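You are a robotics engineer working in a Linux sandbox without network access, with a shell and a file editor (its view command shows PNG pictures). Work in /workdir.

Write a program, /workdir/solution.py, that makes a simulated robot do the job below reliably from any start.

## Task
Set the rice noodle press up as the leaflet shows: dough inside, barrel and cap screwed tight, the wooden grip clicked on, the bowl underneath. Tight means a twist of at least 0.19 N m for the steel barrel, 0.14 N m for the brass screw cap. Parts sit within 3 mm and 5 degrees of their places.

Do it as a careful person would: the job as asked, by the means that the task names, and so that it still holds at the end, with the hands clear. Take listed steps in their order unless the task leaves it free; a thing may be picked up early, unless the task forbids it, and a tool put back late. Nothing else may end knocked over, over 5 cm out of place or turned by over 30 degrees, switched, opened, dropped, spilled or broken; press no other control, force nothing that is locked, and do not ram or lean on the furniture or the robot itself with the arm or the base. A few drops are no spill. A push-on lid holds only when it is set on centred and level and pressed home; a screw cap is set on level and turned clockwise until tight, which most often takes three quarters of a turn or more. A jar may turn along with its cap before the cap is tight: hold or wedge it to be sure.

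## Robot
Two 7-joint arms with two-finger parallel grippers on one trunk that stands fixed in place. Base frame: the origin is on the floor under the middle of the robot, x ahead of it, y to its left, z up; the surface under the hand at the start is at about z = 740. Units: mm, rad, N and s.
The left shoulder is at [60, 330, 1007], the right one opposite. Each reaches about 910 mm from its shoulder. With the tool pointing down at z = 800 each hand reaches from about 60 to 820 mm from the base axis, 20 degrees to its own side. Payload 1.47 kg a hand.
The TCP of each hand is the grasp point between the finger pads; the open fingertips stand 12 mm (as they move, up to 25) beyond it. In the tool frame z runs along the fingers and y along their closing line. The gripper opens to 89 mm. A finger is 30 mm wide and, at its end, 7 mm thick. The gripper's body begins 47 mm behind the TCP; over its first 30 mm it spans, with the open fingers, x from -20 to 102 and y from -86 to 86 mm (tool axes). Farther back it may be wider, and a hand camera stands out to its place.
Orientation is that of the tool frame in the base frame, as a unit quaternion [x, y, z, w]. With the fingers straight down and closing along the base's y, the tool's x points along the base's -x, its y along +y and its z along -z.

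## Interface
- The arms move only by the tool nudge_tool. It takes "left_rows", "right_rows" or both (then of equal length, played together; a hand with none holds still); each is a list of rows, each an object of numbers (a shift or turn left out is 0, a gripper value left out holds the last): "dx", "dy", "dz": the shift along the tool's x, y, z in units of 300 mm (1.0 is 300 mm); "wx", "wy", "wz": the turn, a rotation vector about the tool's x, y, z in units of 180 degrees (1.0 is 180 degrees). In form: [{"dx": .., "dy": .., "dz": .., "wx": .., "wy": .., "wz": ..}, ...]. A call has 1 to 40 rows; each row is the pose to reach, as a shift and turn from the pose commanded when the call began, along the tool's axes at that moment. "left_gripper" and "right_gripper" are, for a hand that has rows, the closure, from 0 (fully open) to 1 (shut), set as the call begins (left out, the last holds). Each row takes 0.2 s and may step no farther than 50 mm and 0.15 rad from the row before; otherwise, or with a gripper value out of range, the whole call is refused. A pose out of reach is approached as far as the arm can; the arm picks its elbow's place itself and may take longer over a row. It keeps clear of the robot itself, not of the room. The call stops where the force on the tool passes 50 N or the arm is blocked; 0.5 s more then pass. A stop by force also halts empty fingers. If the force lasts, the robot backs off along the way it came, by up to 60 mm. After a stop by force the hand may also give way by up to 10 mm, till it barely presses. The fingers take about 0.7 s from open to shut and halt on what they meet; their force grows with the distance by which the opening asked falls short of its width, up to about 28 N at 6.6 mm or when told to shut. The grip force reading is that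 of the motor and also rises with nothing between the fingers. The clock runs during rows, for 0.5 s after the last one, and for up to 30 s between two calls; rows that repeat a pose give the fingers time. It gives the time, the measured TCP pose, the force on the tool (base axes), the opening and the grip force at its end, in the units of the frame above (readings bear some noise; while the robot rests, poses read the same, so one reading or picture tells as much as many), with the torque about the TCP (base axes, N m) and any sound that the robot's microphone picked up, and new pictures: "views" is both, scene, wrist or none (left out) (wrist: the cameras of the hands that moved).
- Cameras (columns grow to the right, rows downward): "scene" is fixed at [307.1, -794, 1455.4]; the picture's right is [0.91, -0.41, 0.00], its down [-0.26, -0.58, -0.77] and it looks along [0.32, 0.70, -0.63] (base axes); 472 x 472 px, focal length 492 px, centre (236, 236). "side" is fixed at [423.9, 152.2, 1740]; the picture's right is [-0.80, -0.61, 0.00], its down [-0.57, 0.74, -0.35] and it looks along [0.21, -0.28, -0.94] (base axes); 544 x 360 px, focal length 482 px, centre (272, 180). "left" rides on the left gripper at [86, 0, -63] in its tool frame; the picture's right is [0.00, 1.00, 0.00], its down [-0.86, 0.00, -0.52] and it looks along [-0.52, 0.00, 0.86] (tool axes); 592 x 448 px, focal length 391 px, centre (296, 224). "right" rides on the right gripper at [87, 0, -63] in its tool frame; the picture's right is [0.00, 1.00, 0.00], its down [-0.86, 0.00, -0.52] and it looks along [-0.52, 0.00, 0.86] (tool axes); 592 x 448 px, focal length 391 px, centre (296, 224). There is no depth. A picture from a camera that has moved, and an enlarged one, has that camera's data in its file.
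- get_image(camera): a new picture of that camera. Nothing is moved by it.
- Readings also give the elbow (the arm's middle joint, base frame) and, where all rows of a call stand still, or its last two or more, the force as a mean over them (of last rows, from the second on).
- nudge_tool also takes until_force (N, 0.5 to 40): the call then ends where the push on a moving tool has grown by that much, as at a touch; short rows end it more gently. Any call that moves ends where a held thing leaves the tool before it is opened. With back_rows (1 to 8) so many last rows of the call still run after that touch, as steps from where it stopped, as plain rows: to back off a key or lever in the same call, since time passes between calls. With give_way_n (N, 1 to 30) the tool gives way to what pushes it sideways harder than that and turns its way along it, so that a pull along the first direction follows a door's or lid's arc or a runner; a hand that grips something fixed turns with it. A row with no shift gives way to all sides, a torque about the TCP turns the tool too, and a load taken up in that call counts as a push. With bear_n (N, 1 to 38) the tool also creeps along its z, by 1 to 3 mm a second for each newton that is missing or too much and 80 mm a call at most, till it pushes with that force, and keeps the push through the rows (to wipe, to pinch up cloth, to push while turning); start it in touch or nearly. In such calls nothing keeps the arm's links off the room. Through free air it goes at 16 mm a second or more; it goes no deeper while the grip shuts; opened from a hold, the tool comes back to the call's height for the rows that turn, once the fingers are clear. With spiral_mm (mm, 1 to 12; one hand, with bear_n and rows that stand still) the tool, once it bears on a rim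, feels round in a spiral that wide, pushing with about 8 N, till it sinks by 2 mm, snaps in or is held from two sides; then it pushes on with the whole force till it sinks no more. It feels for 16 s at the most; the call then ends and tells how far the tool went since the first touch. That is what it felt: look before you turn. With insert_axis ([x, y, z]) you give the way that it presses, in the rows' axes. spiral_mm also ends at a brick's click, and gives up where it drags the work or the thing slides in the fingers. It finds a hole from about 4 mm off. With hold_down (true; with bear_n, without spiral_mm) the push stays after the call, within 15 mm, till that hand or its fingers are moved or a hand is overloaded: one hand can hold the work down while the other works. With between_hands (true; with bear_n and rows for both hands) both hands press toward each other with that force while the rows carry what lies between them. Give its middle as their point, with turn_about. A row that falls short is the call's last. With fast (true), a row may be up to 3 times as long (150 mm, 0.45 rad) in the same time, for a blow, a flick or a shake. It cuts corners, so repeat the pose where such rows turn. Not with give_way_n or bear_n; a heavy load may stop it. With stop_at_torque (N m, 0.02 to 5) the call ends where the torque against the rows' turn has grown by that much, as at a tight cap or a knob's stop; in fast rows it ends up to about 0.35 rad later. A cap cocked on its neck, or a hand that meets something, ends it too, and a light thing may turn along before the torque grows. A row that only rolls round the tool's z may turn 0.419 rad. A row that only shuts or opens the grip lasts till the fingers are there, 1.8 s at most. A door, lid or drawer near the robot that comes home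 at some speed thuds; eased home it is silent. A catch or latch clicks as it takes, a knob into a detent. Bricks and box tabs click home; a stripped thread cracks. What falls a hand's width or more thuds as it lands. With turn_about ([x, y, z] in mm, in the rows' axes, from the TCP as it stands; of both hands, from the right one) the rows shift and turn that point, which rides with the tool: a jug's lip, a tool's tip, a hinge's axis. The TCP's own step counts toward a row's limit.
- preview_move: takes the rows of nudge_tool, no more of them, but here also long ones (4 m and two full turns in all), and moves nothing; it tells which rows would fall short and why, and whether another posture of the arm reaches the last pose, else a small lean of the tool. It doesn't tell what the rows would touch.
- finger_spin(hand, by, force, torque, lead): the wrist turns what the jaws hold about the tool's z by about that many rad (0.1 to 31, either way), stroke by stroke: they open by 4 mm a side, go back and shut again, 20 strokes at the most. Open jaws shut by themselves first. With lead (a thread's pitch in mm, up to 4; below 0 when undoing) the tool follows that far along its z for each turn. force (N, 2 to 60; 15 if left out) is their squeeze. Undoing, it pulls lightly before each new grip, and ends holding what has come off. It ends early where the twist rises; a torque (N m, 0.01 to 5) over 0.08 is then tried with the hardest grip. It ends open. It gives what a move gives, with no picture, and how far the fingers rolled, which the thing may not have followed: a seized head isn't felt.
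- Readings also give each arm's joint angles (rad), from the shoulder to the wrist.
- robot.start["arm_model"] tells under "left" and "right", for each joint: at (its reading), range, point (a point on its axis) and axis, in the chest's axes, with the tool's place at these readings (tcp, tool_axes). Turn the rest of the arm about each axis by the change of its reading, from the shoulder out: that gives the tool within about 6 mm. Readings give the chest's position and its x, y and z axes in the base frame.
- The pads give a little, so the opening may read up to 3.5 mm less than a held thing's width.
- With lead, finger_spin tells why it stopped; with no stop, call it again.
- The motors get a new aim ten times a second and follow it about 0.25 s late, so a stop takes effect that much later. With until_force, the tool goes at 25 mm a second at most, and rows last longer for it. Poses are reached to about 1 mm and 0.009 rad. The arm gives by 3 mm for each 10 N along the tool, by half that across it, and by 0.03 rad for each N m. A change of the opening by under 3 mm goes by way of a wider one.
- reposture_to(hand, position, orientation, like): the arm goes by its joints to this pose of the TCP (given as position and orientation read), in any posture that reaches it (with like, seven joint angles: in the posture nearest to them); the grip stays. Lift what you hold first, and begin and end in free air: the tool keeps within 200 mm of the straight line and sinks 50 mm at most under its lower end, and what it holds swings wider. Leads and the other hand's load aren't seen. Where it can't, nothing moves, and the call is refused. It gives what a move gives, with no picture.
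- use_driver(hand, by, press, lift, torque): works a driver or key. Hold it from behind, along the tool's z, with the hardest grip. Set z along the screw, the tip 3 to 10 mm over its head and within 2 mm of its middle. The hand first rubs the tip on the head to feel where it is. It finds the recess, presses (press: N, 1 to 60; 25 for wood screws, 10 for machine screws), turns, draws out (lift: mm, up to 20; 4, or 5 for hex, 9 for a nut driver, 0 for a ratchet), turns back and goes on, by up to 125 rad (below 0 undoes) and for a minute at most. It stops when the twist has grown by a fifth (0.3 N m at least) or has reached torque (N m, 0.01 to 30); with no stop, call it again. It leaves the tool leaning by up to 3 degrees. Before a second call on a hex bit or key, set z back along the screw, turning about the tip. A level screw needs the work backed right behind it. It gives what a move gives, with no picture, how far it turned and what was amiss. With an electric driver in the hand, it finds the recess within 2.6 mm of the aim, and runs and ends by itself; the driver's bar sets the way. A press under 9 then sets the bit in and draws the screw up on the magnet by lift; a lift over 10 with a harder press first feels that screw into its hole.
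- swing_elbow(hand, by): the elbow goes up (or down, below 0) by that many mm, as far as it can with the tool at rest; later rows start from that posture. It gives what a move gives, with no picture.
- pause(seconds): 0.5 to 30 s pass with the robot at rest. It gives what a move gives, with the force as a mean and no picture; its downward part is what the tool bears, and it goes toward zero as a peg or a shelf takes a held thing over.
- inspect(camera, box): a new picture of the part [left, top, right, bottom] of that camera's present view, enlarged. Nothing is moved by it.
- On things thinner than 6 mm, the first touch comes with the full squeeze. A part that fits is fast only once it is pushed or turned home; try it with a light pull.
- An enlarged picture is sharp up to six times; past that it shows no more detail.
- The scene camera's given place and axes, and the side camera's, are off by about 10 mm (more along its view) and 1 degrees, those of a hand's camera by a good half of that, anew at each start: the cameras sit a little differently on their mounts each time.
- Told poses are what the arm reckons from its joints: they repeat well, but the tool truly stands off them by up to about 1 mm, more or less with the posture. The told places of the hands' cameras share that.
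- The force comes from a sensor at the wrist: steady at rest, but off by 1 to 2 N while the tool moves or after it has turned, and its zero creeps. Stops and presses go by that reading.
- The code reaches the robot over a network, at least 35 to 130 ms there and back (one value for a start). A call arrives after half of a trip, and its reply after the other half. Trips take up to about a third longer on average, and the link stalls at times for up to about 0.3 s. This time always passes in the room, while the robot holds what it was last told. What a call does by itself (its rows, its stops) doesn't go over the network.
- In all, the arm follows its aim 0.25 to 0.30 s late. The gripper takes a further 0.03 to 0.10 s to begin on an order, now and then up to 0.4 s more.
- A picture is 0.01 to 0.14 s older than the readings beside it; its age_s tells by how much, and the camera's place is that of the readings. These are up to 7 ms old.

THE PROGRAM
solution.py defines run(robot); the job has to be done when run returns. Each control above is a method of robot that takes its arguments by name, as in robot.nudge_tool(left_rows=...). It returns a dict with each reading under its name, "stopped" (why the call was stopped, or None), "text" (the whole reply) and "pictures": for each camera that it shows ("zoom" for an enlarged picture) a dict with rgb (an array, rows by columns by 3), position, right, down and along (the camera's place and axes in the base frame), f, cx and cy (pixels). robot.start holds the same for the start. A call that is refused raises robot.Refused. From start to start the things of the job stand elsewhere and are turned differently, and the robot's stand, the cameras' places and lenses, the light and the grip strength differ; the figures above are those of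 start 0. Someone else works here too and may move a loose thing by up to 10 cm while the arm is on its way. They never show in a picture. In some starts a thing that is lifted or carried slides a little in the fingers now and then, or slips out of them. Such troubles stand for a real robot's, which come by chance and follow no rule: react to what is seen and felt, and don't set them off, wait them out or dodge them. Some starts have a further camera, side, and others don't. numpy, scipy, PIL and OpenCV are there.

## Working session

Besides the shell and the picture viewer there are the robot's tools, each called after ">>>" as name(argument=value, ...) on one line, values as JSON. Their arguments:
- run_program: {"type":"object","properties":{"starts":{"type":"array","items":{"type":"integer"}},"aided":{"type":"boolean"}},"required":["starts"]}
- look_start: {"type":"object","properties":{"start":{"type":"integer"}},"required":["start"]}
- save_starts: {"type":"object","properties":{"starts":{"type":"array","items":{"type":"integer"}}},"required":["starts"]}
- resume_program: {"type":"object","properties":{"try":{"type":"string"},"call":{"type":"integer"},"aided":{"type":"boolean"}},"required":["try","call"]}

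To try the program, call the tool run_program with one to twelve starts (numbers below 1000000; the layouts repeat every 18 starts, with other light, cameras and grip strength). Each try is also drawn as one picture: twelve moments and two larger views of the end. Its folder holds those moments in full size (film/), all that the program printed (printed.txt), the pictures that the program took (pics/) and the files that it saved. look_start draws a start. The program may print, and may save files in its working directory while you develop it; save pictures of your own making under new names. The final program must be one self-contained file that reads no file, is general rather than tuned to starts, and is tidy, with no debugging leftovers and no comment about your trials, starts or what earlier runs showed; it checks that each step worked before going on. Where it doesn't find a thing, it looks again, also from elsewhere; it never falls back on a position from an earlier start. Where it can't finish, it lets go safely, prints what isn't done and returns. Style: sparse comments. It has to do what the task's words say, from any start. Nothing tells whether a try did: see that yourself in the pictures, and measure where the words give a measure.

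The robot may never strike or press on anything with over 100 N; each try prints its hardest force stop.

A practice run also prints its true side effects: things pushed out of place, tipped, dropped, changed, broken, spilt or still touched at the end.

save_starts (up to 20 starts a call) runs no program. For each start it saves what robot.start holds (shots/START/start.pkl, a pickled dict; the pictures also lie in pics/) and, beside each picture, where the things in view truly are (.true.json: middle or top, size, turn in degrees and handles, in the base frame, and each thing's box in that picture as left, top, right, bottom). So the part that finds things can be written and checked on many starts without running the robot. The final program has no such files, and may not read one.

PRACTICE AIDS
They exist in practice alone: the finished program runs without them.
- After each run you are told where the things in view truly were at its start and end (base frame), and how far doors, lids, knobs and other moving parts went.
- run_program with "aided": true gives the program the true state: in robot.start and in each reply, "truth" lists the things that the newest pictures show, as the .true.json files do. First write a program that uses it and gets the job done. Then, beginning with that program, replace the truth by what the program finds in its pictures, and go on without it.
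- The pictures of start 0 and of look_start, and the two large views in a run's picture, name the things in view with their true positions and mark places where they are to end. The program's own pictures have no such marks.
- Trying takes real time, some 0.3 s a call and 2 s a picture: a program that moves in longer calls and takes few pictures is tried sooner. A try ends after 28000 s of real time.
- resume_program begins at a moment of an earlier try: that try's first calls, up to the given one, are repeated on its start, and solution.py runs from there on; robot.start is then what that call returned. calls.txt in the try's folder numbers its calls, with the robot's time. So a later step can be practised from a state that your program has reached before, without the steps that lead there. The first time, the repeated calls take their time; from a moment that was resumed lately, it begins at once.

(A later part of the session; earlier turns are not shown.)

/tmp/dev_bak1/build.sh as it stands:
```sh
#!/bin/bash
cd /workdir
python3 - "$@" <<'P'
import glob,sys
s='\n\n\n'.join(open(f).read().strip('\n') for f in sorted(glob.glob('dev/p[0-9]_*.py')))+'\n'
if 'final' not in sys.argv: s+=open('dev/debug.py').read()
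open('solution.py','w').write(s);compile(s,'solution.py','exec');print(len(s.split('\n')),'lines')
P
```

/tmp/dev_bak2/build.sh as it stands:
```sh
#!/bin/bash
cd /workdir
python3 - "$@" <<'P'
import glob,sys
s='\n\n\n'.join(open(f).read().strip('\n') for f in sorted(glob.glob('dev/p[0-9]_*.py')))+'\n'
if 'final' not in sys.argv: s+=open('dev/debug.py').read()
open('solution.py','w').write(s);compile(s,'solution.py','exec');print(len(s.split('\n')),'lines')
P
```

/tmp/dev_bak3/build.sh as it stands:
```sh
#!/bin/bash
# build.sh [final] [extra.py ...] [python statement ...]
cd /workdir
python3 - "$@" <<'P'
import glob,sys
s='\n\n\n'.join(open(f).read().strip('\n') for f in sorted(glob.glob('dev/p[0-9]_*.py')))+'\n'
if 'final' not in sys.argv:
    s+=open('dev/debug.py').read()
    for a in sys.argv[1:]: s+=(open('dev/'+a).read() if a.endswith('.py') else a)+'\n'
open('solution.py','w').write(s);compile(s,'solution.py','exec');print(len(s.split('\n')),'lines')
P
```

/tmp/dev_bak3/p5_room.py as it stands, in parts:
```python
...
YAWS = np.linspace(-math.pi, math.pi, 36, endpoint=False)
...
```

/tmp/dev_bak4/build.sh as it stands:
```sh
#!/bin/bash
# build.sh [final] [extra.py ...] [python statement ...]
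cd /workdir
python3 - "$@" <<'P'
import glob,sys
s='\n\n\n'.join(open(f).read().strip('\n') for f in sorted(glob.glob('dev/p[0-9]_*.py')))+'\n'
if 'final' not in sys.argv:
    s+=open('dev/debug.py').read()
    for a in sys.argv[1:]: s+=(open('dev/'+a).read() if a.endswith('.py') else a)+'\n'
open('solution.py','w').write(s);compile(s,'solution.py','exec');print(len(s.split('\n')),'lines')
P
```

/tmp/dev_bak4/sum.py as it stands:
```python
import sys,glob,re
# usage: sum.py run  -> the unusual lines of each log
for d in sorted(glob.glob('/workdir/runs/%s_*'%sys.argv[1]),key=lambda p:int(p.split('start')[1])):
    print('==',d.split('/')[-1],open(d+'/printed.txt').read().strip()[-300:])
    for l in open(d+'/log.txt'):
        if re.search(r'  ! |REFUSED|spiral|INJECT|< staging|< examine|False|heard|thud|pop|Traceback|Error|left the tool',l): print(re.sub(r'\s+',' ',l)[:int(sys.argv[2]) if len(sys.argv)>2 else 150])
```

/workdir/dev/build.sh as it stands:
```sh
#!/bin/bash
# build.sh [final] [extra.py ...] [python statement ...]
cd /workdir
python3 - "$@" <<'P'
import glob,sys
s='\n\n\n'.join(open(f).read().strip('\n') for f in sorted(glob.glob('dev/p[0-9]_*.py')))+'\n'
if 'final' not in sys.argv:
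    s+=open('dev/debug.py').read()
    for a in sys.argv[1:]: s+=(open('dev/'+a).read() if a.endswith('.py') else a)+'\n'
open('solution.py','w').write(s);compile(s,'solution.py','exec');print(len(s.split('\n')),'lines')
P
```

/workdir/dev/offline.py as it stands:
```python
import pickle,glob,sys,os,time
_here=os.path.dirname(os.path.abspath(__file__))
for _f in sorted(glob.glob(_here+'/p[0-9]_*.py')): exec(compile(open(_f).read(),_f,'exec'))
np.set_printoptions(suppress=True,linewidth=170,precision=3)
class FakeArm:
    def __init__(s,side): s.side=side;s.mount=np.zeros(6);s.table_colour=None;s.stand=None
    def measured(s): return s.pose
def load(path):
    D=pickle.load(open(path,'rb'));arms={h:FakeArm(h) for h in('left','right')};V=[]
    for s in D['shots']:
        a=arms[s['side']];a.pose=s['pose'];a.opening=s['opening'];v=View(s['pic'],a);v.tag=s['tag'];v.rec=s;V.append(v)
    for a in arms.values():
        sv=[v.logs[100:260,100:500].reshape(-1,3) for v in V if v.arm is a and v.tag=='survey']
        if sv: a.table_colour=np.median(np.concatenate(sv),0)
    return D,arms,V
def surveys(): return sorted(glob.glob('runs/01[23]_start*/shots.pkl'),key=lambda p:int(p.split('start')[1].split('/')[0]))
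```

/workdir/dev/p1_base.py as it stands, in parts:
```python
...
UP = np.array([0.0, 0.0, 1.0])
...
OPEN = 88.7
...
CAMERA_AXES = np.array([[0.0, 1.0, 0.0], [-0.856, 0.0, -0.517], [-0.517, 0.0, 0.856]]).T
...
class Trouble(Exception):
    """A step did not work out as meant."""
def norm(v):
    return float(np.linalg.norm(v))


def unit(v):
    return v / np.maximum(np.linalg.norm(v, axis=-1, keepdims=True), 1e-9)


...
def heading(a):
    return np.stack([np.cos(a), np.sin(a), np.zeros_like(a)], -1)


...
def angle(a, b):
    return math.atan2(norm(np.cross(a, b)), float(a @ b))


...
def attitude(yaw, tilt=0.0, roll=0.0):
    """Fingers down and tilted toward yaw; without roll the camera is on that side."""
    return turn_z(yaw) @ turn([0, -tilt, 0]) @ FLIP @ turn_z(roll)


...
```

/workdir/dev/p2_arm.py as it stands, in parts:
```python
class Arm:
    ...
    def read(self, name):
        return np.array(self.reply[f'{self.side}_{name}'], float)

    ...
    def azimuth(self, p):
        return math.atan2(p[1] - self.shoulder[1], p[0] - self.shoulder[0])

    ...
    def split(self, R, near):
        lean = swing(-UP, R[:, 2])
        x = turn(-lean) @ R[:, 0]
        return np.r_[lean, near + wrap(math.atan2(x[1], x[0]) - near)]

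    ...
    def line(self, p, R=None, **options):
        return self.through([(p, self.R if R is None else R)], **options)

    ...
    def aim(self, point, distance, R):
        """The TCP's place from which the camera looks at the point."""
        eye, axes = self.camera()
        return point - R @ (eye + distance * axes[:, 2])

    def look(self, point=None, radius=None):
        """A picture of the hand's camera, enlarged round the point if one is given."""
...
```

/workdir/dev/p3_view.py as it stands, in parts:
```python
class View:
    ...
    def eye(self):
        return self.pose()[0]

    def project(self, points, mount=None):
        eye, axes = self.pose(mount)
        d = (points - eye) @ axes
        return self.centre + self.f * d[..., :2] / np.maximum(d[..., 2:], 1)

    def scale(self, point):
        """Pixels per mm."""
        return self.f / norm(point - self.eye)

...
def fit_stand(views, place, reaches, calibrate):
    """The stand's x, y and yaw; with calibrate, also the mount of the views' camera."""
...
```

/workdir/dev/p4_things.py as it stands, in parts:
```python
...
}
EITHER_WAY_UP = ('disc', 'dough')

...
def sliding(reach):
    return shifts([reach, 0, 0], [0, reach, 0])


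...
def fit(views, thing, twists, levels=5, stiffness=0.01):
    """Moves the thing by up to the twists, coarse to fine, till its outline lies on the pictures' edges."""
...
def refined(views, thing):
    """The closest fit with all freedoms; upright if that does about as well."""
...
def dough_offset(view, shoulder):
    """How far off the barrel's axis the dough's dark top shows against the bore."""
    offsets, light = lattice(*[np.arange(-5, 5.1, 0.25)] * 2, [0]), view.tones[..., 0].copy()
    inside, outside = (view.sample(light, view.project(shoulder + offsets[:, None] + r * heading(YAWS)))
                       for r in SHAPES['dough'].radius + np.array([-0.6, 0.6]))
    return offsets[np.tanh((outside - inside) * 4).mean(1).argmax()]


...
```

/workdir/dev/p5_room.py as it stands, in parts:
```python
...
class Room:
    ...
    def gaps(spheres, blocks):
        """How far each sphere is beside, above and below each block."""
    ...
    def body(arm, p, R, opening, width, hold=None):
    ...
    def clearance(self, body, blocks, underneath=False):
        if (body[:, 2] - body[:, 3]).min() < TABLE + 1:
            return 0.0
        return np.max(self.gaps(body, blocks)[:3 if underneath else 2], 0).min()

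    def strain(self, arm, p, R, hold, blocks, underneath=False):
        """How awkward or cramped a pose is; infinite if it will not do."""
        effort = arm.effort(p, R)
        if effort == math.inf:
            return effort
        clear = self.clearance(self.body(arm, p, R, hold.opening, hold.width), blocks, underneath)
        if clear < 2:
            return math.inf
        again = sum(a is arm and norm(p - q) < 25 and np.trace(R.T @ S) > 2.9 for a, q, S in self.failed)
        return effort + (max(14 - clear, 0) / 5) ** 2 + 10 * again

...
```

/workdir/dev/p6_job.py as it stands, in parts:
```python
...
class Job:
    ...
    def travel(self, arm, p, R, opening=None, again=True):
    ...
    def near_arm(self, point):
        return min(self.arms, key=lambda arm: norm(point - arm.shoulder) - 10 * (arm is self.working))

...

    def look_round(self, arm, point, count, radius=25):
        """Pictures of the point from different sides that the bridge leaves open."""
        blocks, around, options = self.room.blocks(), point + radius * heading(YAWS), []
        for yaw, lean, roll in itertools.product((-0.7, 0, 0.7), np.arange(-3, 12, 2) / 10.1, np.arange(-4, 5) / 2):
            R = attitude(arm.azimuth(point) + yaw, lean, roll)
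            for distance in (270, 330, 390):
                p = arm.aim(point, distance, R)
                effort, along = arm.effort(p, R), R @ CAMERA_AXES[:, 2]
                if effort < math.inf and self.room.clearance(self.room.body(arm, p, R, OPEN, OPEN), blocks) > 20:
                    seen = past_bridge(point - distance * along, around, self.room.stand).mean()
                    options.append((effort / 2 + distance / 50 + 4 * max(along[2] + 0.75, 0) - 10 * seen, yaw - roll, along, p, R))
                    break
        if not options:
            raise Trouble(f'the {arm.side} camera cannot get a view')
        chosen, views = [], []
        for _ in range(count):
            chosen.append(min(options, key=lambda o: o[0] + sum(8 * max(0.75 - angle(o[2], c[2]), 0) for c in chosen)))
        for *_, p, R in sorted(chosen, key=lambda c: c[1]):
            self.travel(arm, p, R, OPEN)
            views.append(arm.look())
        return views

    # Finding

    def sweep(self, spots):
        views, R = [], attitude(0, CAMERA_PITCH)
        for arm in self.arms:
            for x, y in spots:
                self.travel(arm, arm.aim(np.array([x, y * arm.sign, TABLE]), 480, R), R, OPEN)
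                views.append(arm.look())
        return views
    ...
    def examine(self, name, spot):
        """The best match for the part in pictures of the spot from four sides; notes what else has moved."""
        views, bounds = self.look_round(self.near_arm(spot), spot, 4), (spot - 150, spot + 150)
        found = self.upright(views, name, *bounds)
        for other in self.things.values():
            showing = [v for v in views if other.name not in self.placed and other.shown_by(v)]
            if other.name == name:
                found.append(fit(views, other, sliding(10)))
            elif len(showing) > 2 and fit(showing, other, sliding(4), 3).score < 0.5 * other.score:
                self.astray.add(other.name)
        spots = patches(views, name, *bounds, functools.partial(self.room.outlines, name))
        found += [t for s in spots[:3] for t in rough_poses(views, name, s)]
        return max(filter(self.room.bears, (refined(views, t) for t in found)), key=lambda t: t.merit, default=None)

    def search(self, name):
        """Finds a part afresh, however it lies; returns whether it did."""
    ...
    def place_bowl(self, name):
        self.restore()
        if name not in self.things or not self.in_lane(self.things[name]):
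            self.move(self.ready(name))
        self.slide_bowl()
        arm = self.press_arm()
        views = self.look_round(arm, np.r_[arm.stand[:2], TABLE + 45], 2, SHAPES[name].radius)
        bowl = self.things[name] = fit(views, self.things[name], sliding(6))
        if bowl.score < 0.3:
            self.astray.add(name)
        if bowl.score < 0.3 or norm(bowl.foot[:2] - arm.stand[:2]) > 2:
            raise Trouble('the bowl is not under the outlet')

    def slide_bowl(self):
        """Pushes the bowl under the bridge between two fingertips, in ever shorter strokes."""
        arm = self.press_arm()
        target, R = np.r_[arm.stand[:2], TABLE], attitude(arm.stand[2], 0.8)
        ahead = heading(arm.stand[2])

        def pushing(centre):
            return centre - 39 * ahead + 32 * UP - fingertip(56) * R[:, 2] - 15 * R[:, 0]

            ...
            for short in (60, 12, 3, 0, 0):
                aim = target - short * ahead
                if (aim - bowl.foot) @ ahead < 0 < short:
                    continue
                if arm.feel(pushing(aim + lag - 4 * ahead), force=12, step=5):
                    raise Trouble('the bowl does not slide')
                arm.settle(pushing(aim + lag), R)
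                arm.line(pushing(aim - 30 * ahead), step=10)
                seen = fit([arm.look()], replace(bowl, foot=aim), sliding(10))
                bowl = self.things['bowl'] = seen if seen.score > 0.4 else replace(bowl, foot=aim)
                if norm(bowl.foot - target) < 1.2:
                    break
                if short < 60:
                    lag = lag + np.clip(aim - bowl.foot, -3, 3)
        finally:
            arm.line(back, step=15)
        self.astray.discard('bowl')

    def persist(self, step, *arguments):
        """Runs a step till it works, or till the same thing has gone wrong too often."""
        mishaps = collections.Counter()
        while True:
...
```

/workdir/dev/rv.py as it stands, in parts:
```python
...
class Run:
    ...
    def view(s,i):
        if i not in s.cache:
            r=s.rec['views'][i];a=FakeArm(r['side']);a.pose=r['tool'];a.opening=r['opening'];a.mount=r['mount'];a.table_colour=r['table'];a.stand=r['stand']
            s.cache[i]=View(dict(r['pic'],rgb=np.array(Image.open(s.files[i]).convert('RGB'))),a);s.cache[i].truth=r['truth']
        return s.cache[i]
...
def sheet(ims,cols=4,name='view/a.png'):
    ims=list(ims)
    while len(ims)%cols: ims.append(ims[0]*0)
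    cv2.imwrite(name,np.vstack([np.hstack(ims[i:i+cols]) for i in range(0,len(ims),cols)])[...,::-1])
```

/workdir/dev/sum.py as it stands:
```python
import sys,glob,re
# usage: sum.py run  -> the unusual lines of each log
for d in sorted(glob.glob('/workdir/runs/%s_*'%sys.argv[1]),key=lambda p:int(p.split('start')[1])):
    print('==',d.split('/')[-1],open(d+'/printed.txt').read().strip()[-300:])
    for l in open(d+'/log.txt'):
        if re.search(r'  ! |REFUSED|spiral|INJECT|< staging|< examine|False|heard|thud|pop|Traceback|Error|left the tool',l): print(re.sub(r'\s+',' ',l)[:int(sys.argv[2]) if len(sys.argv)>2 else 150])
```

```bash
cd /workdir; cat > /tmp/ed.py <<'E'
def sub(f,a,b):
    f='/workdir/dev/'+f;s=open(f).read();assert s.count(a)==1,(f,a,s.count(a));open(f,'w').write(s.replace(a,b))
E
python3 - <<'E'
exec(open('/tmp/ed.py').read())
sub('p4_things.py',"EITHER_WAY_UP = ('disc', 'dough')","EITHER_WAY_UP = ('disc', 'dough', 'plate')")
sub('p6_job.py','''        return max(filter(self.room.bears, (refined(views, t) for t in found)), key=lambda t: t.merit, default=None)
''','''        found = [refined(views, t) for t in sorted(filter(self.room.bears, found), key=lambda t: -t.merit)[:4]]
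        return max(filter(self.room.bears, found), key=lambda t: t.merit, default=None)
''')
sub('p5_room.py','''    def strain(self''','''    def open_to(self, eye, points, blocks):
        """The share of the points that nothing hides from the eye."""
        rays = points[:, None] + unit(eye - points)[:, None] * np.arange(10, 220, 10)[:, None]
        hidden = (np.max(self.gaps(np.pad(rays.reshape(-1, 3), ((0, 0), (0, 1))), blocks), 0) <= 0).any(1)
        return 1 - hidden.reshape(len(points), -1).any(1).mean()

    def strain(self''')
s=open('dev/p6_job.py').read()
a=s.index('    def look_round');b=s.index('    # Finding')
s=s[:a]+'''    def look_round(self, name, point):
        """Four pictures of the point from different sides that are open to it."""
        arm, blocks, others, options = self.near_arm(point), self.room.blocks(), self.room.blocks([name]), []
        for yaw, lean, roll in itertools.product((-0.6, 0, 0.6), np.arange(-3, 12, 2) / 10.1, np.arange(-4, 5) / 2):
            R = attitude(arm.azimuth(point) + yaw, lean, roll)
            along = R @ CAMERA_AXES[:, 2]
            for distance in (270, 330, 390) if along[2] < -0.62 else ():
                p = arm.aim(point, distance, R)
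                effort = arm.effort(p, R)
                if effort < math.inf and self.room.clearance(self.room.body(arm, p, R, OPEN, OPEN), blocks) > 20:
                    seen = self.room.open_to(point - distance * along, point + 22 * heading(YAWS[::3]), others)
                    options.append((effort / 2 + distance / 50 + abs(yaw) - 10 * seen, yaw - roll, along, p, R))
                    break
        if not options:
            raise Trouble(f'the {arm.side} camera cannot get a view')
        chosen, views = [], []
        for _ in range(4):
            chosen.append(min(options, key=lambda o: o[0] + sum(8 * max(0.75 - angle(o[2], c[2]), 0) for c in chosen)))
        for *_, p, R in sorted(chosen, key=lambda c: c[1]):
            self.travel(arm, p, R, OPEN)
            views.append(arm.look())
        return views

'''+s[b:]
open('dev/p6_job.py','w').write(s)
sub('p6_job.py','self.look_round(self.near_arm(spot), spot, 4)','self.look_round(name, spot)')
s=open('dev/p6_job.py').read()
a=s.index('        self.slide_bowl()\n');b=s.index('    def slide_bowl')
s=s[:a]+'        self.slide_bowl()\n\n'+s[b:]
open('dev/p6_job.py','w').write(s)
sub('p6_job.py','''                seen = fit([arm.look()], replace(bowl, foot=aim), sliding(10))
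                bowl = self.things['bowl'] = seen if seen.score > 0.4 else replace(bowl, foot=aim)
                if norm(bowl.foot - target) < 1.2:
''','''                view = arm.look()
                bowl = fit([view], replace(bowl, foot=aim), sliding(10))
                # The bridge's edge in the same picture shows how far the camera is off.
                drift = np.clip(fit_stand([view], arm.stand, (4, 2), False)[0] - arm.stand, -2, 2) * [1, 1, 0]
                bowl = self.things['bowl'] = replace(bowl, foot=bowl.foot - drift if bowl.score > 0.4 else aim)
                if norm(bowl.foot - target) < 1.2:
''')
sub('p6_job.py','''            arm.line(back, step=15)
        self.astray.discard('bowl')
''','''            arm.line(back, step=15)
        if bowl.score > 0.4:
            self.astray.discard('bowl')
        if bowl.score <= 0.4 or norm(bowl.foot - target) > 2:
            raise Trouble('the bowl is not seen under the outlet')
''')
E
timeout 570 python3 dev/t_exam.py '019_start*'
```

```text
019_start0 bowl    err [-6.3  0.6  3.2] tilt 166/180 s 0.40 m 42 t 21.6
019_start12 barrel  err [ -64.6   21.  -122.6] tilt  87/ 13 s 0.28 m 8 t 24.3
47 cases 2 doubtful
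```

```bash
cd /workdir; dev/build.sh
```

```text
1780 lines
```

>>> run_program(starts=[3,6,7,9,11,13,16,17], aided=true)

```text
start 3: the program ran to its end; ended at 614 s after 244 calls; force stops 0; side effects: none; picture: runs/027_start3/film.png
truly, at the start (base frame, mm): brass noodle disc middle [624.0, 123.0, 748.0], turned 127.0 degrees; roll of rice dough middle [774.0, 199.0, 765.0], turned 97.0 degrees; press plunger middle [579.0, -39.0, 782.0], turned -41.0 degrees; blue-rimmed rice bowl middle [711.0, -368.0, 763.0], turned 12.0 degrees; steel barrel middle [755.0, 60.0, 787.0], turned 100.0 degrees; brass screw cap middle [624.0, -233.0, 750.0], turned -109.0 degrees; wooden palm grip middle [480.0, -19.0, 759.0], turned 47.0 degrees
truly, at the end (base frame, mm): brass noodle disc middle [650.0, -50.0, 833.0], turned 106.0 degrees; roll of rice dough middle [651.0, -50.0, 863.0], turned 48.0 degrees; press plunger middle [651.0, -50.0, 928.0], turned -61.0 degrees; blue-rimmed rice bowl middle [650.0, -49.0, 763.0], turned 31.0 degrees; steel barrel middle [650.0, -50.0, 873.0], turned 71.0 degrees; brass screw cap middle [650.0, -50.0, 919.0], turned -89.0 degrees; wooden palm grip middle [651.0, -49.0, 978.0], turned 24.0 degrees
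t 614 calls 244

start 6: the program ran to its end; ended at 586 s after 234 calls; force stops 0; side effects: none; picture: runs/027_start6/film.png
truly, at the start (base frame, mm): brass noodle disc middle [808.0, 72.0, 748.0], turned -68.0 degrees; roll of rice dough middle [639.0, 233.0, 762.0], turned 4.0 degrees; press plunger middle [503.0, -162.0, 782.0], turned -19.0 degrees; blue-rimmed rice bowl middle [752.0, -369.0, 763.0], turned 59.0 degrees; steel barrel middle [494.0, -52.0, 787.0], turned -77.0 degrees; brass screw cap middle [716.0, -224.0, 750.0], turned -110.0 degrees; wooden palm grip middle [724.0, -122.0, 759.0], turned -86.0 degrees
truly, at the end (base frame, mm): brass noodle disc middle [650.0, 50.0, 833.0], turned -79.0 degrees; roll of rice dough middle [649.0, 50.0, 863.0], turned -22.0 degrees; press plunger middle [649.0, 51.0, 928.0], turned 10.0 degrees; blue-rimmed rice bowl middle [649.0, 51.0, 763.0], turned 99.0 degrees; steel barrel middle [650.0, 50.0, 873.0], turned -87.0 degrees; brass screw cap middle [650.0, 50.0, 919.0], turned -70.0 degrees; wooden palm grip middle [649.0, 51.0, 978.0], turned -63.0 degrees
t 586 calls 234

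start 7: the program ran to its end; ended at 691 s after 285 calls; force stops 0; side effects: none; picture: runs/027_start7/film.png
truly, at the start (base frame, mm): brass noodle disc middle [590.0, 112.0, 748.0], turned -27.0 degrees; roll of rice dough middle [441.0, -102.0, 762.0], turned -100.0 degrees; press plunger middle [553.0, -68.0, 782.0], turned 55.0 degrees; blue-rimmed rice bowl middle [707.0, -466.0, 763.0], turned 153.0 degrees; steel barrel middle [541.0, 210.0, 787.0], turned 149.0 degrees; brass screw cap middle [688.0, -281.0, 750.0], turned -114.0 degrees; wooden palm grip middle [763.0, -85.0, 759.0], turned 159.0 degrees
truly, at the end (base frame, mm): brass noodle disc middle [650.0, -99.0, 833.0], turned -59.0 degrees; roll of rice dough middle [649.0, -101.0, 863.0], turned -102.0 degrees; press plunger middle [651.0, -99.0, 928.0], turned 45.0 degrees; blue-rimmed rice bowl middle [649.0, -100.0, 763.0], turned 179.0 degrees; steel barrel middle [650.0, -100.0, 873.0], turned 108.0 degrees; brass screw cap middle [650.0, -100.0, 919.0], turned -95.0 degrees; wooden palm grip middle [651.0, -99.0, 978.0], turned -90.0 degrees
t 690 calls 285

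start 9: the program ran to its end; ended at 291 s after 89 calls; force stops 0; side effects: none; picture: runs/027_start9/film.png
truly, at the start (base frame, mm): brass noodle disc middle [726.0, 187.0, 748.0], turned 50.0 degrees; roll of rice dough middle [640.0, 479.0, 762.0], turned 22.0 degrees; press plunger middle [510.0, -72.0, 782.0], turned -3.0 degrees; blue-rimmed rice bowl middle [748.0, -130.0, 763.0], turned -105.0 degrees; steel barrel middle [568.0, 198.0, 787.0], turned -118.0 degrees; brass screw cap middle [503.0, 66.0, 750.0], turned 106.0 degrees; wooden palm grip middle [752.0, 280.0, 759.0], turned 52.0 degrees; blue dough plate middle [730.0, 410.0, 742.0], turned -90.0 degrees
truly, at the end (base frame, mm): brass noodle disc middle [672.0, 189.0, 748.0], turned 53.0 degrees; roll of rice dough middle [640.0, 479.0, 762.0], turned 22.0 degrees; press plunger middle [510.0, -72.0, 782.0], turned -3.0 degrees; blue-rimmed rice bowl middle [748.0, -130.0, 763.0], turned -105.0 degrees; steel barrel middle [500.0, 200.0, 787.0], turned -128.0 degrees; brass screw cap middle [503.0, 66.0, 750.0], turned 106.0 degrees; wooden palm grip middle [540.0, 401.0, 759.0], turned 62.0 degrees
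Not done: disc, barrel, dough, plunger, cap, grip, bowl (no hand can get at the disc).
t 290 calls 89

start 11: the program ran to its end; ended at 495 s after 196 calls; force stops 0; side effects: none; picture: runs/027_start11/film.png
truly, at the start (base frame, mm): brass noodle disc middle [566.0, 134.0, 748.0], turned -119.0 degrees; roll of rice dough middle [577.0, 359.0, 762.0], turned 135.0 degrees; press plunger middle [683.0, -105.0, 782.0], turned -157.0 degrees; blue-rimmed rice bowl middle [639.0, -292.0, 763.0], turned -153.0 degrees; steel barrel middle [563.0, 257.0, 787.0], turned 128.0 degrees; brass screw cap middle [538.0, 44.0, 750.0], turned 93.0 degrees; wooden palm grip middle [761.0, 99.0, 759.0], turned -46.0 degrees
truly, at the end (base frame, mm): brass noodle disc middle [649.0, 101.0, 833.0], turned -140.0 degrees; roll of rice dough middle [648.0, 100.0, 863.0], turned 114.0 degrees; press plunger middle [651.0, 101.0, 928.0], turned -127.0 degrees; blue-rimmed rice bowl middle [650.0, 100.0, 763.0], turned -117.0 degrees; steel barrel middle [650.0, 100.0, 873.0], turned 118.0 degrees; brass screw cap middle [650.0, 100.0, 919.0], turned 113.0 degrees; wooden palm grip middle [651.0, 101.0, 978.0], turned -15.0 degrees
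t 495 calls 196

start 13: the program ran to its end; ended at 465 s after 187 calls; force stops 0; side effects: none; picture: runs/027_start13/film.png
truly, at the start (base frame, mm): brass noodle disc middle [723.0, 359.0, 748.0], turned -168.0 degrees; roll of rice dough middle [793.0, 59.0, 762.0], turned 42.0 degrees; press plunger middle [616.0, 145.0, 782.0], turned 61.0 degrees; blue-rimmed rice bowl middle [676.0, -371.0, 763.0], turned 90.0 degrees; steel barrel middle [599.0, 350.0, 787.0], turned 129.0 degrees; brass screw cap middle [516.0, -13.0, 750.0], turned -87.0 degrees; wooden palm grip middle [651.0, -233.0, 759.0], turned 179.0 degrees
truly, at the end (base frame, mm): brass noodle disc middle [650.0, 0.0, 833.0], turned 161.0 degrees; roll of rice dough middle [651.0, 1.0, 863.0], turned 20.0 degrees; press plunger middle [651.0, -1.0, 928.0], turned 41.0 degrees; blue-rimmed rice bowl middle [649.0, 1.0, 763.0], turned 105.0 degrees; steel barrel middle [650.0, 0.0, 873.0], turned 94.0 degrees; brass screw cap middle [650.0, 0.0, 919.0], turned -97.0 degrees; wooden palm grip middle [651.0, -1.0, 978.0], turned -150.0 degrees
t 465 calls 187

start 16: the program ran to its end; ended at 512 s after 218 calls; force stops 0; side effects: none; picture: runs/027_start16/film.png
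truly, at the start (base frame, mm): brass noodle disc middle [596.0, 183.0, 748.0], turned 1.0 degrees; roll of rice dough middle [495.0, 301.0, 762.0], turned 168.0 degrees; press plunger middle [746.0, 55.0, 782.0], turned -158.0 degrees; blue-rimmed rice bowl middle [783.0, -119.0, 763.0], turned 0.0 degrees; steel barrel middle [528.0, 72.0, 787.0], turned 11.0 degrees; brass screw cap middle [567.0, -265.0, 750.0], turned 88.0 degrees; wooden palm grip middle [511.0, -97.0, 759.0], turned -168.0 degrees; blue dough plate middle [730.0, 210.0, 742.0], turned -90.0 degrees
truly, at the end (base frame, mm): brass noodle disc middle [650.0, -1.0, 833.0], turned -9.0 degrees; roll of rice dough middle [648.0, 0.0, 863.0], turned 140.0 degrees; press plunger middle [650.0, 0.0, 928.0], turned -168.0 degrees; blue-rimmed rice bowl middle [650.0, -1.0, 763.0], turned 26.0 degrees; steel barrel middle [650.0, 0.0, 873.0], turned 11.0 degrees; brass screw cap middle [650.0, 0.0, 919.0], turned 118.0 degrees; wooden palm grip middle [650.0, 0.0, 978.0], turned -158.0 degrees
t 512 calls 218

start 17: the program ran to its end; ended at 491 s after 207 calls; force stops 0; side effects: none; picture: runs/027_start17/film.png
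truly, at the start (base frame, mm): brass noodle disc middle [764.0, 51.0, 748.0], turned 170.0 degrees; roll of rice dough middle [619.0, 247.0, 762.0], turned 117.0 degrees; press plunger middle [439.0, -216.0, 782.0], turned 42.0 degrees; blue-rimmed rice bowl middle [732.0, -356.0, 763.0], turned -153.0 degrees; steel barrel middle [494.0, 135.0, 787.0], turned -148.0 degrees; brass screw cap middle [727.0, -186.0, 750.0], turned -157.0 degrees; wooden palm grip middle [610.0, 146.0, 759.0], turned -15.0 degrees; blue dough plate middle [730.0, 210.0, 742.0], turned -90.0 degrees
truly, at the end (base frame, mm): brass noodle disc middle [650.0, 0.0, 833.0], turned 152.0 degrees; roll of rice dough middle [650.0, 0.0, 863.0], turned 74.0 degrees; press plunger middle [651.0, 0.0, 928.0], turned 122.0 degrees; blue-rimmed rice bowl middle [650.0, 1.0, 763.0], turned -141.0 degrees; steel barrel middle [650.0, 0.0, 873.0], turned -148.0 degrees; brass screw cap middle [650.0, 0.0, 919.0], turned -124.0 degrees; wooden palm grip middle [651.0, 0.0, 978.0], turned 4.0 degrees
t 491 calls 207
```

```bash
cd /workdir; python3 dev/sum.py 027 170; grep -v "fit \|stop:" runs/027_start9/log.txt | cut -c1-170
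```

```text
== 027_start3 t 614 calls 244
 39 99.0 < examine dough[768.7 201.6 744.5]^14 s0.93 m76 | err [-0.1 0.9 1.3] tilt 14 age 0 
 39 99.0 < staging plan(L hold(dough 0.36 o51) yaw -0.1 cost 1.3 -> dough[640. 340. 740.]^0 s0.00 m0) 
 157 394.1 stop: row 7 (right hand): the held thing left the tool [591.7, -184.1, 875.9] [-0.7, 1.0, 2.2] 0.0 
 157 394.1 ! insert the right arm was stopped on its way 
 157 394.1 ! fit_part the right arm was stopped on its way 
 167 410.7 < examine cap[ 624.4 -232.7 740. ]^0 s0.91 m83 | err [1.4 0.3 0. ] tilt 0 age 0 
 204 547.3 < click False 
== 027_start6 t 586 calls 234
 39 94.5 < examine dough[639. 233. 740.6]^0 s0.89 m60 | err [0. 0. 1.1] tilt 0 age 0 
== 027_start7 t 690 calls 285
 41 100.0 < examine dough[ 439.7 -101.2 741.2]^0 s0.73 m47 | err [-1.3 0.8 1.8] tilt 0 age 0 
 92 249.1 stop: row 11 (right hand): the held thing left the tool thud [546.2, -100.8, 966.5] [0.1, 0.5, 1.9] 0.0 
 92 249.1 ! insert the right arm was stopped on its way 
 92 249.1 ! fit_part the right arm was stopped on its way 
 102 269.3 < examine dough[487.4 -26.5 758.7]^90 s0.89 m59 | err [-0.8 0.5 0.8] tilt 90 age 0 
 102 269.3 < staging plan(L hold(dough -0.48 o51) yaw -1.4 cost 5.1 -> dough[480. 40. 740.]^0 s0.00 m0) 
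 184 472.3 stop: row 11 (right hand): the held thing left the tool [746.2, -92.6, 994.1] [0.3, 0.5, 2.8] 0.0 
 184 472.3 ! insert the right arm was stopped on its way 
 184 472.3 ! fit_part the right arm was stopped on its way 
 194 491.0 < examine grip[ 764.2 -160.7 754.3]^68 s0.91 m69 | err [-0.6 0.8 0.5] tilt 67 age 0 
 194 491.0 < staging plan(R hold(grip 1.56 o63) yaw 0.7 cost 3.8 -> grip[ 561. -300. 764.]^90 s0.00 m0) 
 217 560.8 < examine grip[ 552.4 -305.7 753.9]^68 s0.98 m78 | err [-0.1 0.4 0.1] tilt 67 age 0 
 217 560.8 < staging plan(R hold(grip 0.60 o63) yaw 0.1 cost 1.5 -> grip[ 560. -300. 740.]^0 s0.00 m0) 
== 027_start9 Not done: disc, barrel, dough, plunger, cap, grip, bowl (no hand can get at the disc).
t 290 calls 89
 39 91.5 < examine dough[640.2 478.4 740.2]^0 s0.90 m62 | err [ 0.2 -0.6 0.7] tilt 0 age 0 
 42 109.8 ! pick the disc is not where it was 
 42 109.8 ! fit_part the disc is not where it was 
 51 124.6 < examine disc[671.3 187.9 739.8]^0 s1.00 m35 | err [-0.7 -1.1 -0.2] tilt 0 age 0 
 59 147.1 < examine disc[671.5 188.3 739.7]^0 s0.92 m68 | err [-0.5 -0.7 -0.3] tilt 0 age 0 
 59 147.1 < staging plan(L hold(barrel 0.00 o65) yaw -0.2 cost 0.0 -> barrel[500. 200. 740.]^0 s0.00 m0) 
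 75 207.4 < staging plan(L hold(grip 0.12 o63) yaw 0.0 cost 0.0 -> grip[540. 400. 740.]^0 s0.00 m0) 
 88 256.9 ! shove no hand can get at the disc 
 88 256.9 ! ready no hand can get at the disc 
 88 256.9 ! fit_part no hand can get at the disc 
 88 256.9 ! shove no hand can get at the disc 
 88 256.9 ! ready no hand can get at the disc 
 88 256.9 ! fit_part no hand can get at the disc 
 88 256.9 ! shove no hand can get at the disc 
 88 256.9 ! ready no hand can get at the disc 
 88 256.9 ! fit_part no hand can get at the disc 
 88 256.9 ! shove no hand can get at the disc 
 88 256.9 ! ready no hand can get at the disc 
 88 256.9 ! fit_part no hand can get at the disc 
== 027_start11 t 495 calls 196
 39 97.2 < examine dough[576.6 359.6 740.5]^0 s0.83 m54 | err [-0.4 0.6 1. ] tilt 0 age 0 
 48 124.4 < examine disc[565.7 135.1 739.9]^0 s1.00 m86 | err [-0.3 1.1 -0.1] tilt 0 age 0 
== 027_start13 t 465 calls 187
 38 92.3 < examine dough[792.9 59.7 740.5]^0 s0.85 m63 | err [-0.1 0.7 1. ] tilt 0 age 0 
== 027_start16 t 512 calls 218
 39 94.3 < examine dough[494.7 300.3 740.8]^0 s0.73 m46 | err [-0.3 -0.7 1.3] tilt 0 age 0 
 84 226.0 ! pick the dough is not where it was 
 84 226.0 ! fit_part the dough is not where it was 
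 93 241.4 < examine dough[561.4 275.6 740.9]^0 s0.83 m55 | err [-0.6 -1.4 1.4] tilt 0 age 0 
== 027_start17 t 491 calls 207
 39 94.5 < examine dough[619.2 247.4 741.2]^0 s0.81 m52 | err [0.2 0.4 1.8] tilt 0 age 0 
   0    0.0  > survey
  31   74.1  plate[730. 410. 740.]^0 s1.00 m31 bowl[ 748.9 -130.3  740. ]^0 s0.94 m140 cap[502.8  66.  740. ]^0 s1.00 m44 disc[726.  186.6 740. ]^0 s1.00 m74 grip[751.4 2
  31   74.1  left [649.81 199.89   0.  ] [-8.17  2.24 -0.78 -0.01  0.    0.  ]
  31   74.1  right [650.33 200.37   0.  ] [ 1.72  3.45 -4.22  0.01  0.   -0.  ]
  31   74.1  > ready dough
  31   74.1    > search dough
  31   74.1      > examine dough [639.4 478.9 762.5]
  39   91.5      < examine dough[640.2 478.4 740.2]^0 s0.90 m62 | err [ 0.2 -0.6  0.7] tilt 0 age 0
  39   91.5    < search True 
  39   91.5  > ready plunger
  39   91.5  > ready cap
  39   91.5  > ready grip
  39   91.5  > fit_part disc
  39   91.5    > ready disc
  39   91.5    > pick plan(L hold(disc 0.08 o57) yaw 0.0 cost 0.1 -> disc[649.8 199.9 849. ]^0 s0.00 m0)
  42  109.8    ! pick the disc is not where it was
  42  109.8  ! fit_part the disc is not where it was
  42  109.8  > fit_part disc
  42  109.8    > ready disc
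  42  109.8      > search disc
  42  109.8        > examine disc [726.  186.6 748. ]
  51  124.6        < examine disc[671.3 187.9 739.8]^0 s1.00 m35 | err [-0.7 -1.1 -0.2] tilt 0 age 0
  51  124.6        > examine disc [671.3 187.9 747.8]
  59  147.1        < examine disc[671.5 188.3 739.7]^0 s0.92 m68 | err [-0.5 -0.7 -0.3] tilt 0 age 0
  59  147.1      < search True 
  59  147.1      > staging disc[671.5 188.3 740. ]^0 s0.92 m68
  59  147.1      > staging barrel[568.  197.4 740. ]^0 s0.84 m81
  59  147.1      < staging plan(L hold(barrel 0.00 o65) yaw -0.2 cost 0.0 -> barrel[500. 200. 740.]^0 s0.00 m0) 
  59  147.1      > pick plan(L hold(barrel 0.00 o65) yaw -0.2 cost 0.0 -> barrel[500. 200. 740.]^0 s0.00 m0)
  61  186.9        reposture [-0.627, -0.731, 0.093, 2.447, 0.086, 1.227, -0.127] None
  70  199.3      > set_down L [500.1 200.  825. ] R
  75  207.4      > staging disc[671.5 188.3 740. ]^0 s0.92 m68
  75  207.4      > staging grip[751.4 279.2 740. ]^0 s1.00 m34
  75  207.4      < staging plan(L hold(grip 0.12 o63) yaw 0.0 cost 0.0 -> grip[540. 400. 740.]^0 s0.00 m0) 
  75  207.4      > pick plan(L hold(grip 0.12 o63) yaw 0.0 cost 0.0 -> grip[540. 400. 740.]^0 s0.00 m0)
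  83  247.6      > set_down L [536.5 399.4 779.9] R
  88  256.9      > staging disc[671.5 188.3 740. ]^0 s0.92 m68
  88  256.9      > shove disc[671.5 188.3 740. ]^0 s0.92 m68
  88  256.9      ! shove no hand can get at the disc
  88  256.9    ! ready no hand can get at the disc
  88  256.9  ! fit_part no hand can get at the disc
  88  256.9  > fit_part disc
  88  256.9    > ready disc
  88  256.9      > staging disc[671.5 188.3 740. ]^0 s0.92 m68
  88  256.9      > shove disc[671.5 188.3 740. ]^0 s0.92 m68
  88  256.9      ! shove no hand can get at the disc
  88  256.9    ! ready no hand can get at the disc
  88  256.9  ! fit_part no hand can get at the disc
  88  256.9  > fit_part disc
  88  256.9    > ready disc
  88  256.9      > staging disc[671.5 188.3 740. ]^0 s0.92 m68
  88  256.9      > shove disc[671.5 188.3 740. ]^0 s0.92 m68
  88  256.9      ! shove no hand can get at the disc
  88  256.9    ! ready no hand can get at the disc
  88  256.9  ! fit_part no hand can get at the disc
  88  256.9  > fit_part disc
  88  256.9    > ready disc
  88  256.9      > staging disc[671.5 188.3 740. ]^0 s0.92 m68
  88  256.9      > shove disc[671.5 188.3 740. ]^0 s0.92 m68
  88  256.9      ! shove no hand can get at the disc
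  88  256.9    ! ready no hand can get at the disc
  88  256.9  ! fit_part no hand can get at the disc
  88  256.9  > withdraw
```

View /workdir/runs/027_start9/film.png

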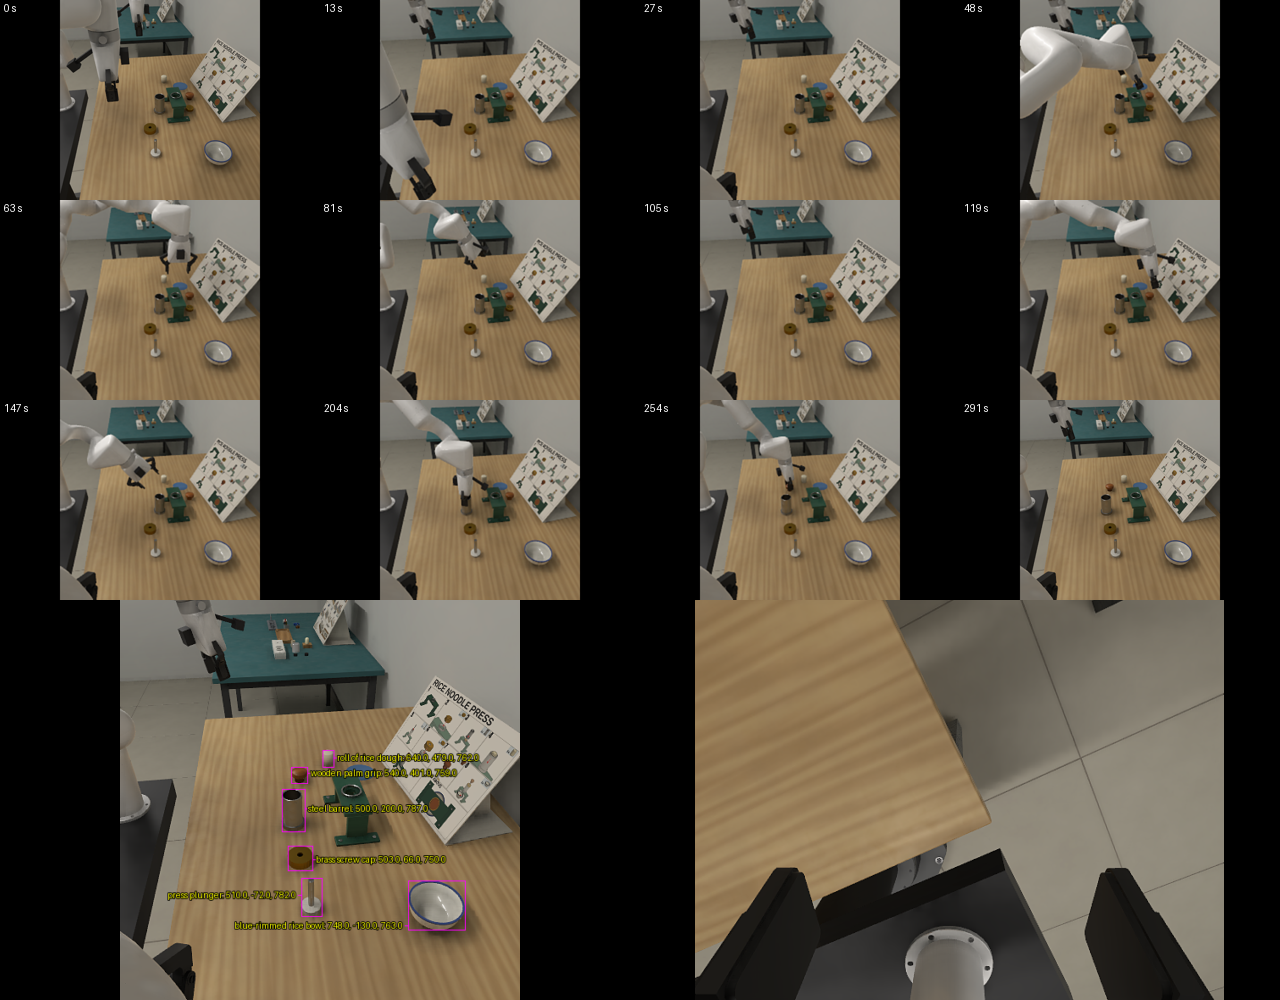

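```bash
cd /workdir; cat > /tmp/t17.py <<'E'
import sys
exec(open('/workdir/dev/rv.py').read())
for path in sorted(glob.glob('runs/%s_*'%sys.argv[1])):
    r=Run(path);out=[];last=None
    log=open(path+'/log.txt').read().split('\n')
    marks={int(l.split()[0]):l.split('>')[1].split()[0]+' '+' '.join(l.split('>')[1].split()[1:4])[:14] for l in log if re.search(r'> (centre_dough|drag|fit_part plunger|fit_part cap|seated plunger|fit_part grip)',l)} if (re:=__import__('re')) else 0
    ev=[(n,0,m) for n,m in marks.items()]
    for i,v in enumerate(r.rec['views']):
        t=v['truth'].get('dough')
        if t and t['centre'][2]>850 and t['centre'][2]<866:
            c=(t['centre'][0]-650,t['centre'][1]-round(t['centre'][1]/50)*50)
            if c!=last: ev.append((v['n'],1,str(c)));last=c
            vv=r.view(i)
            if abs(norm(vv.eye-np.r_[vv.arm.stand[:2],883])-110)<6: ev.append((v['n'],2,'seen%s'%dough_offset(vv,np.r_[vv.arm.stand[:2],883])[:2]+' st%s'%(vv.arm.stand[:2]-[650,round(vv.arm.stand[1]/50)*50]).round(1)))
    print(path[5:],' | '.join(e[2] for e in sorted(ev)))
E
python3 /tmp/t17.py 027
```

```text
027_start11 centre_dough  | (-2.0, 1.0) | fit_part plunger | (-2.0, 0.0) | seated plunger | fit_part cap | seen[-0.75  3.5 ] st[0.1 1. ] | fit_part grip
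027_start13 centre_dough  | (0.0, 1.0) | fit_part plunger | seated plunger | fit_part cap | (1.0, 1.0) | seen[-1.   -4.75] st[-0.9  0.3] | fit_part grip
027_start16 centre_dough  | (-2.0, -1.0) | drag L [ 1.1 | fit_part plunger | (-2.0, 0.0) | (-2.0, -1.0) | seated plunger | fit_part cap | fit_part grip | seen[-0.25 -0.5 ] st[ 0.3 -0.6] | seen[-4.75  1.  ] st[ 0.3 -0.6] | (-2.0, 0.0)
027_start17 centre_dough  | (0.0, -2.0) | seen[ 0.75 -2.  ] st[0.2 0.6] | seen[ 0.5  -2.25] st[0.2 0.6] | drag L [-0.4 1.9 | fit_part plunger | (0.0, 0.0) | seen[0.25 0.  ] st[0.2 0.6] | seated plunger | fit_part cap | fit_part grip
027_start3 centre_dough  | (4.0, 1.0) | drag R [-3. -0.6 | fit_part plunger | (1.0, 0.0) | seen[4.25 4.25] st[0.7 0.6] | seated plunger | fit_part cap | fit_part cap | fit_part grip
027_start6 centre_dough  | (-2.0, -1.0) | drag L [ 1.1 | drag L [ 1.1 | (-2.0, 0.0) | drag L [ 1.1 | fit_part plunger | (-1.0, 0.0) | seated plunger | fit_part cap | fit_part grip
027_start7 centre_dough  | (-1.0, -1.0) | fit_part plunger | seated plunger | fit_part cap | fit_part grip | fit_part grip
027_start9 
```

```bash
cd /workdir; cat > /tmp/t17.py <<'E'
import sys,re
exec(open('/workdir/dev/rv.py').read())
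ims=[]
for path in sorted(glob.glob('runs/%s_*'%sys.argv[1])):
    r=Run(path);log=open(path+'/log.txt').read().split('\n')
    k=[i for i,l in enumerate(log) if '> centre_dough' in l]
    if not k: continue
    n0=int(log[k[0]].split()[0]);n1=[int(l.split()[0]) for l in log[k[0]:] if '> fit_part' in l][0]
    print(path[5:],[re.sub(r'\s+',' ',l)[:110] for l in log[k[0]+1:] if l and int(l.split()[0])<n1 and ('drag' in l or 'stop' in l)])
    for i,v in enumerate(r.rec['views']):
        if n0<v['n']<=n1:
            t=v['truth'].get('dough');vv=r.view(i);sh=np.r_[vv.arm.stand[:2],883];o=dough_offset(vv,sh)
            print('    true',(t['centre'][0]-650,t['centre'][1]-round(t['centre'][1]/50)*50),'seen',o[:2],'stand',(vv.arm.stand[:2]-[650,round(vv.arm.stand[1]/50)*50]).round(1),'eye',(vv.eye-sh).round())
            if len(ims)<12:
                c=vv.project(sh);half=vv.scale(sh)*34;kk=150/half;M=np.array([[kk,0,150-kk*c[0]],[0,kk,150-kk*c[1]]])
                im=cv2.warpAffine((255*(vv.rgb/255)**.7).astype(np.uint8),M,(300,300),flags=cv2.INTER_CUBIC)
                for P,col in((sh+o+18*heading(YAWS),(0,255,0)),(sh+38*UP+24*heading(YAWS),(255,0,255))):
                    for u in (vv.project(P)-c)*kk+150: cv2.circle(im,(int(u[0]*16),int(u[1]*16)),12,col,-1,cv2.LINE_AA,4)
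                cv2.putText(im,path[9:],(3,14),0,.45,(255,255,0),1);ims.append(im)
sheet(ims,6)
E
python3 /tmp/t17.py 027
```

```text
027_start11 []
    true (-2.0, 1.0) seen [-1.25  0.  ] stand [0.1 1. ] eye [  2.   1. 171.]
027_start13 []
    true (0.0, 1.0) seen [0.75 0.5 ] stand [0.3 0.5] eye [  3.   0. 171.]
027_start16 [' 121 287.6 > drag L [ 1.1 0.8 -0. ]', ' 122 289.4 stop: row 6 (left hand): touch [650.2, -1.4, 910.4] [0.0, 0.1, 0.5] 0.0']
    true (-2.0, -1.0) seen [-1.25 -1.  ] stand [ 0. -1.] eye [  1.  -1. 171.]
    true (-2.0, 0.0) seen [-1.  -0.5] stand [ 0. -1.] eye [  1.  -1. 170.]
027_start17 [' 102 253.8 > drag L [-0.4 1.9 -0. ]', ' 103 255.7 stop: row 6 (left hand): touch [650.6, -1.0, 910.4] [-0.1, 0.0, 0.4] 0.0']
    true (0.0, -2.0) seen [ 0.5  -2.25] stand [0.2 0.6] eye [-10.   4. 110.]
    true (0.0, 0.0) seen [0.25 0.  ] stand [0.2 0.6] eye [-11.   5. 110.]
027_start3 [' 123 337.7 > drag R [-3. -0.6 -0. ]', ' 124 339.6 stop: row 7 (right hand): touch [652.6, -49.2, 910.5] [0.2, 0.0, 0.5] 0.0']
    true (4.0, 1.0) seen [3.5  0.75] stand [0.7 0.6] eye [ 32.  14. 167.]
    true (1.0, 0.0) seen [0.75 0.  ] stand [0.7 0.6] eye [ 32.  14. 167.]
027_start6 [' 108 280.3 > drag L [ 1.1 1.1 -0. ]', ' 109 282.1 stop: row 6 (left hand): touch [649.8, 50.3, 910.3] [-0.2, 0.2, 0.5] 0.0', ' 119 297.1 > drag L [ 1.1 0.8 -0. ]', ' 120 299.0 stop: row 6 (left hand): touch [649.7, 50.2, 910.4] [0.2, 0.0, 0.3] 0.0', ' 130 314.3 > drag L [ 1.1 0.4 -0. ]', ' 131 316.1 stop: row 6 (left hand): touch [649.6, 50.6, 910.5] [0.1, 0.2, 0.3] 0.0']
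    true (-2.0, -1.0) seen [-1.25 -1.25] stand [0.2 0.8] eye [  1.   2. 171.]
    true (-2.0, -1.0) seen [-1.25 -1.  ] stand [0.2 0.8] eye [  1.   1. 170.]
    true (-2.0, 0.0) seen [-1.25 -0.5 ] stand [0.2 0.8] eye [  0.   2. 171.]
    true (-1.0, 0.0) seen [-0.5  -0.75] stand [0.2 0.8] eye [  1.   1. 170.]
027_start7 []
    true (-1.0, -1.0) seen [-0.75 -1.  ] stand [-0.7  1.1] eye [ -1.   0. 171.]
```

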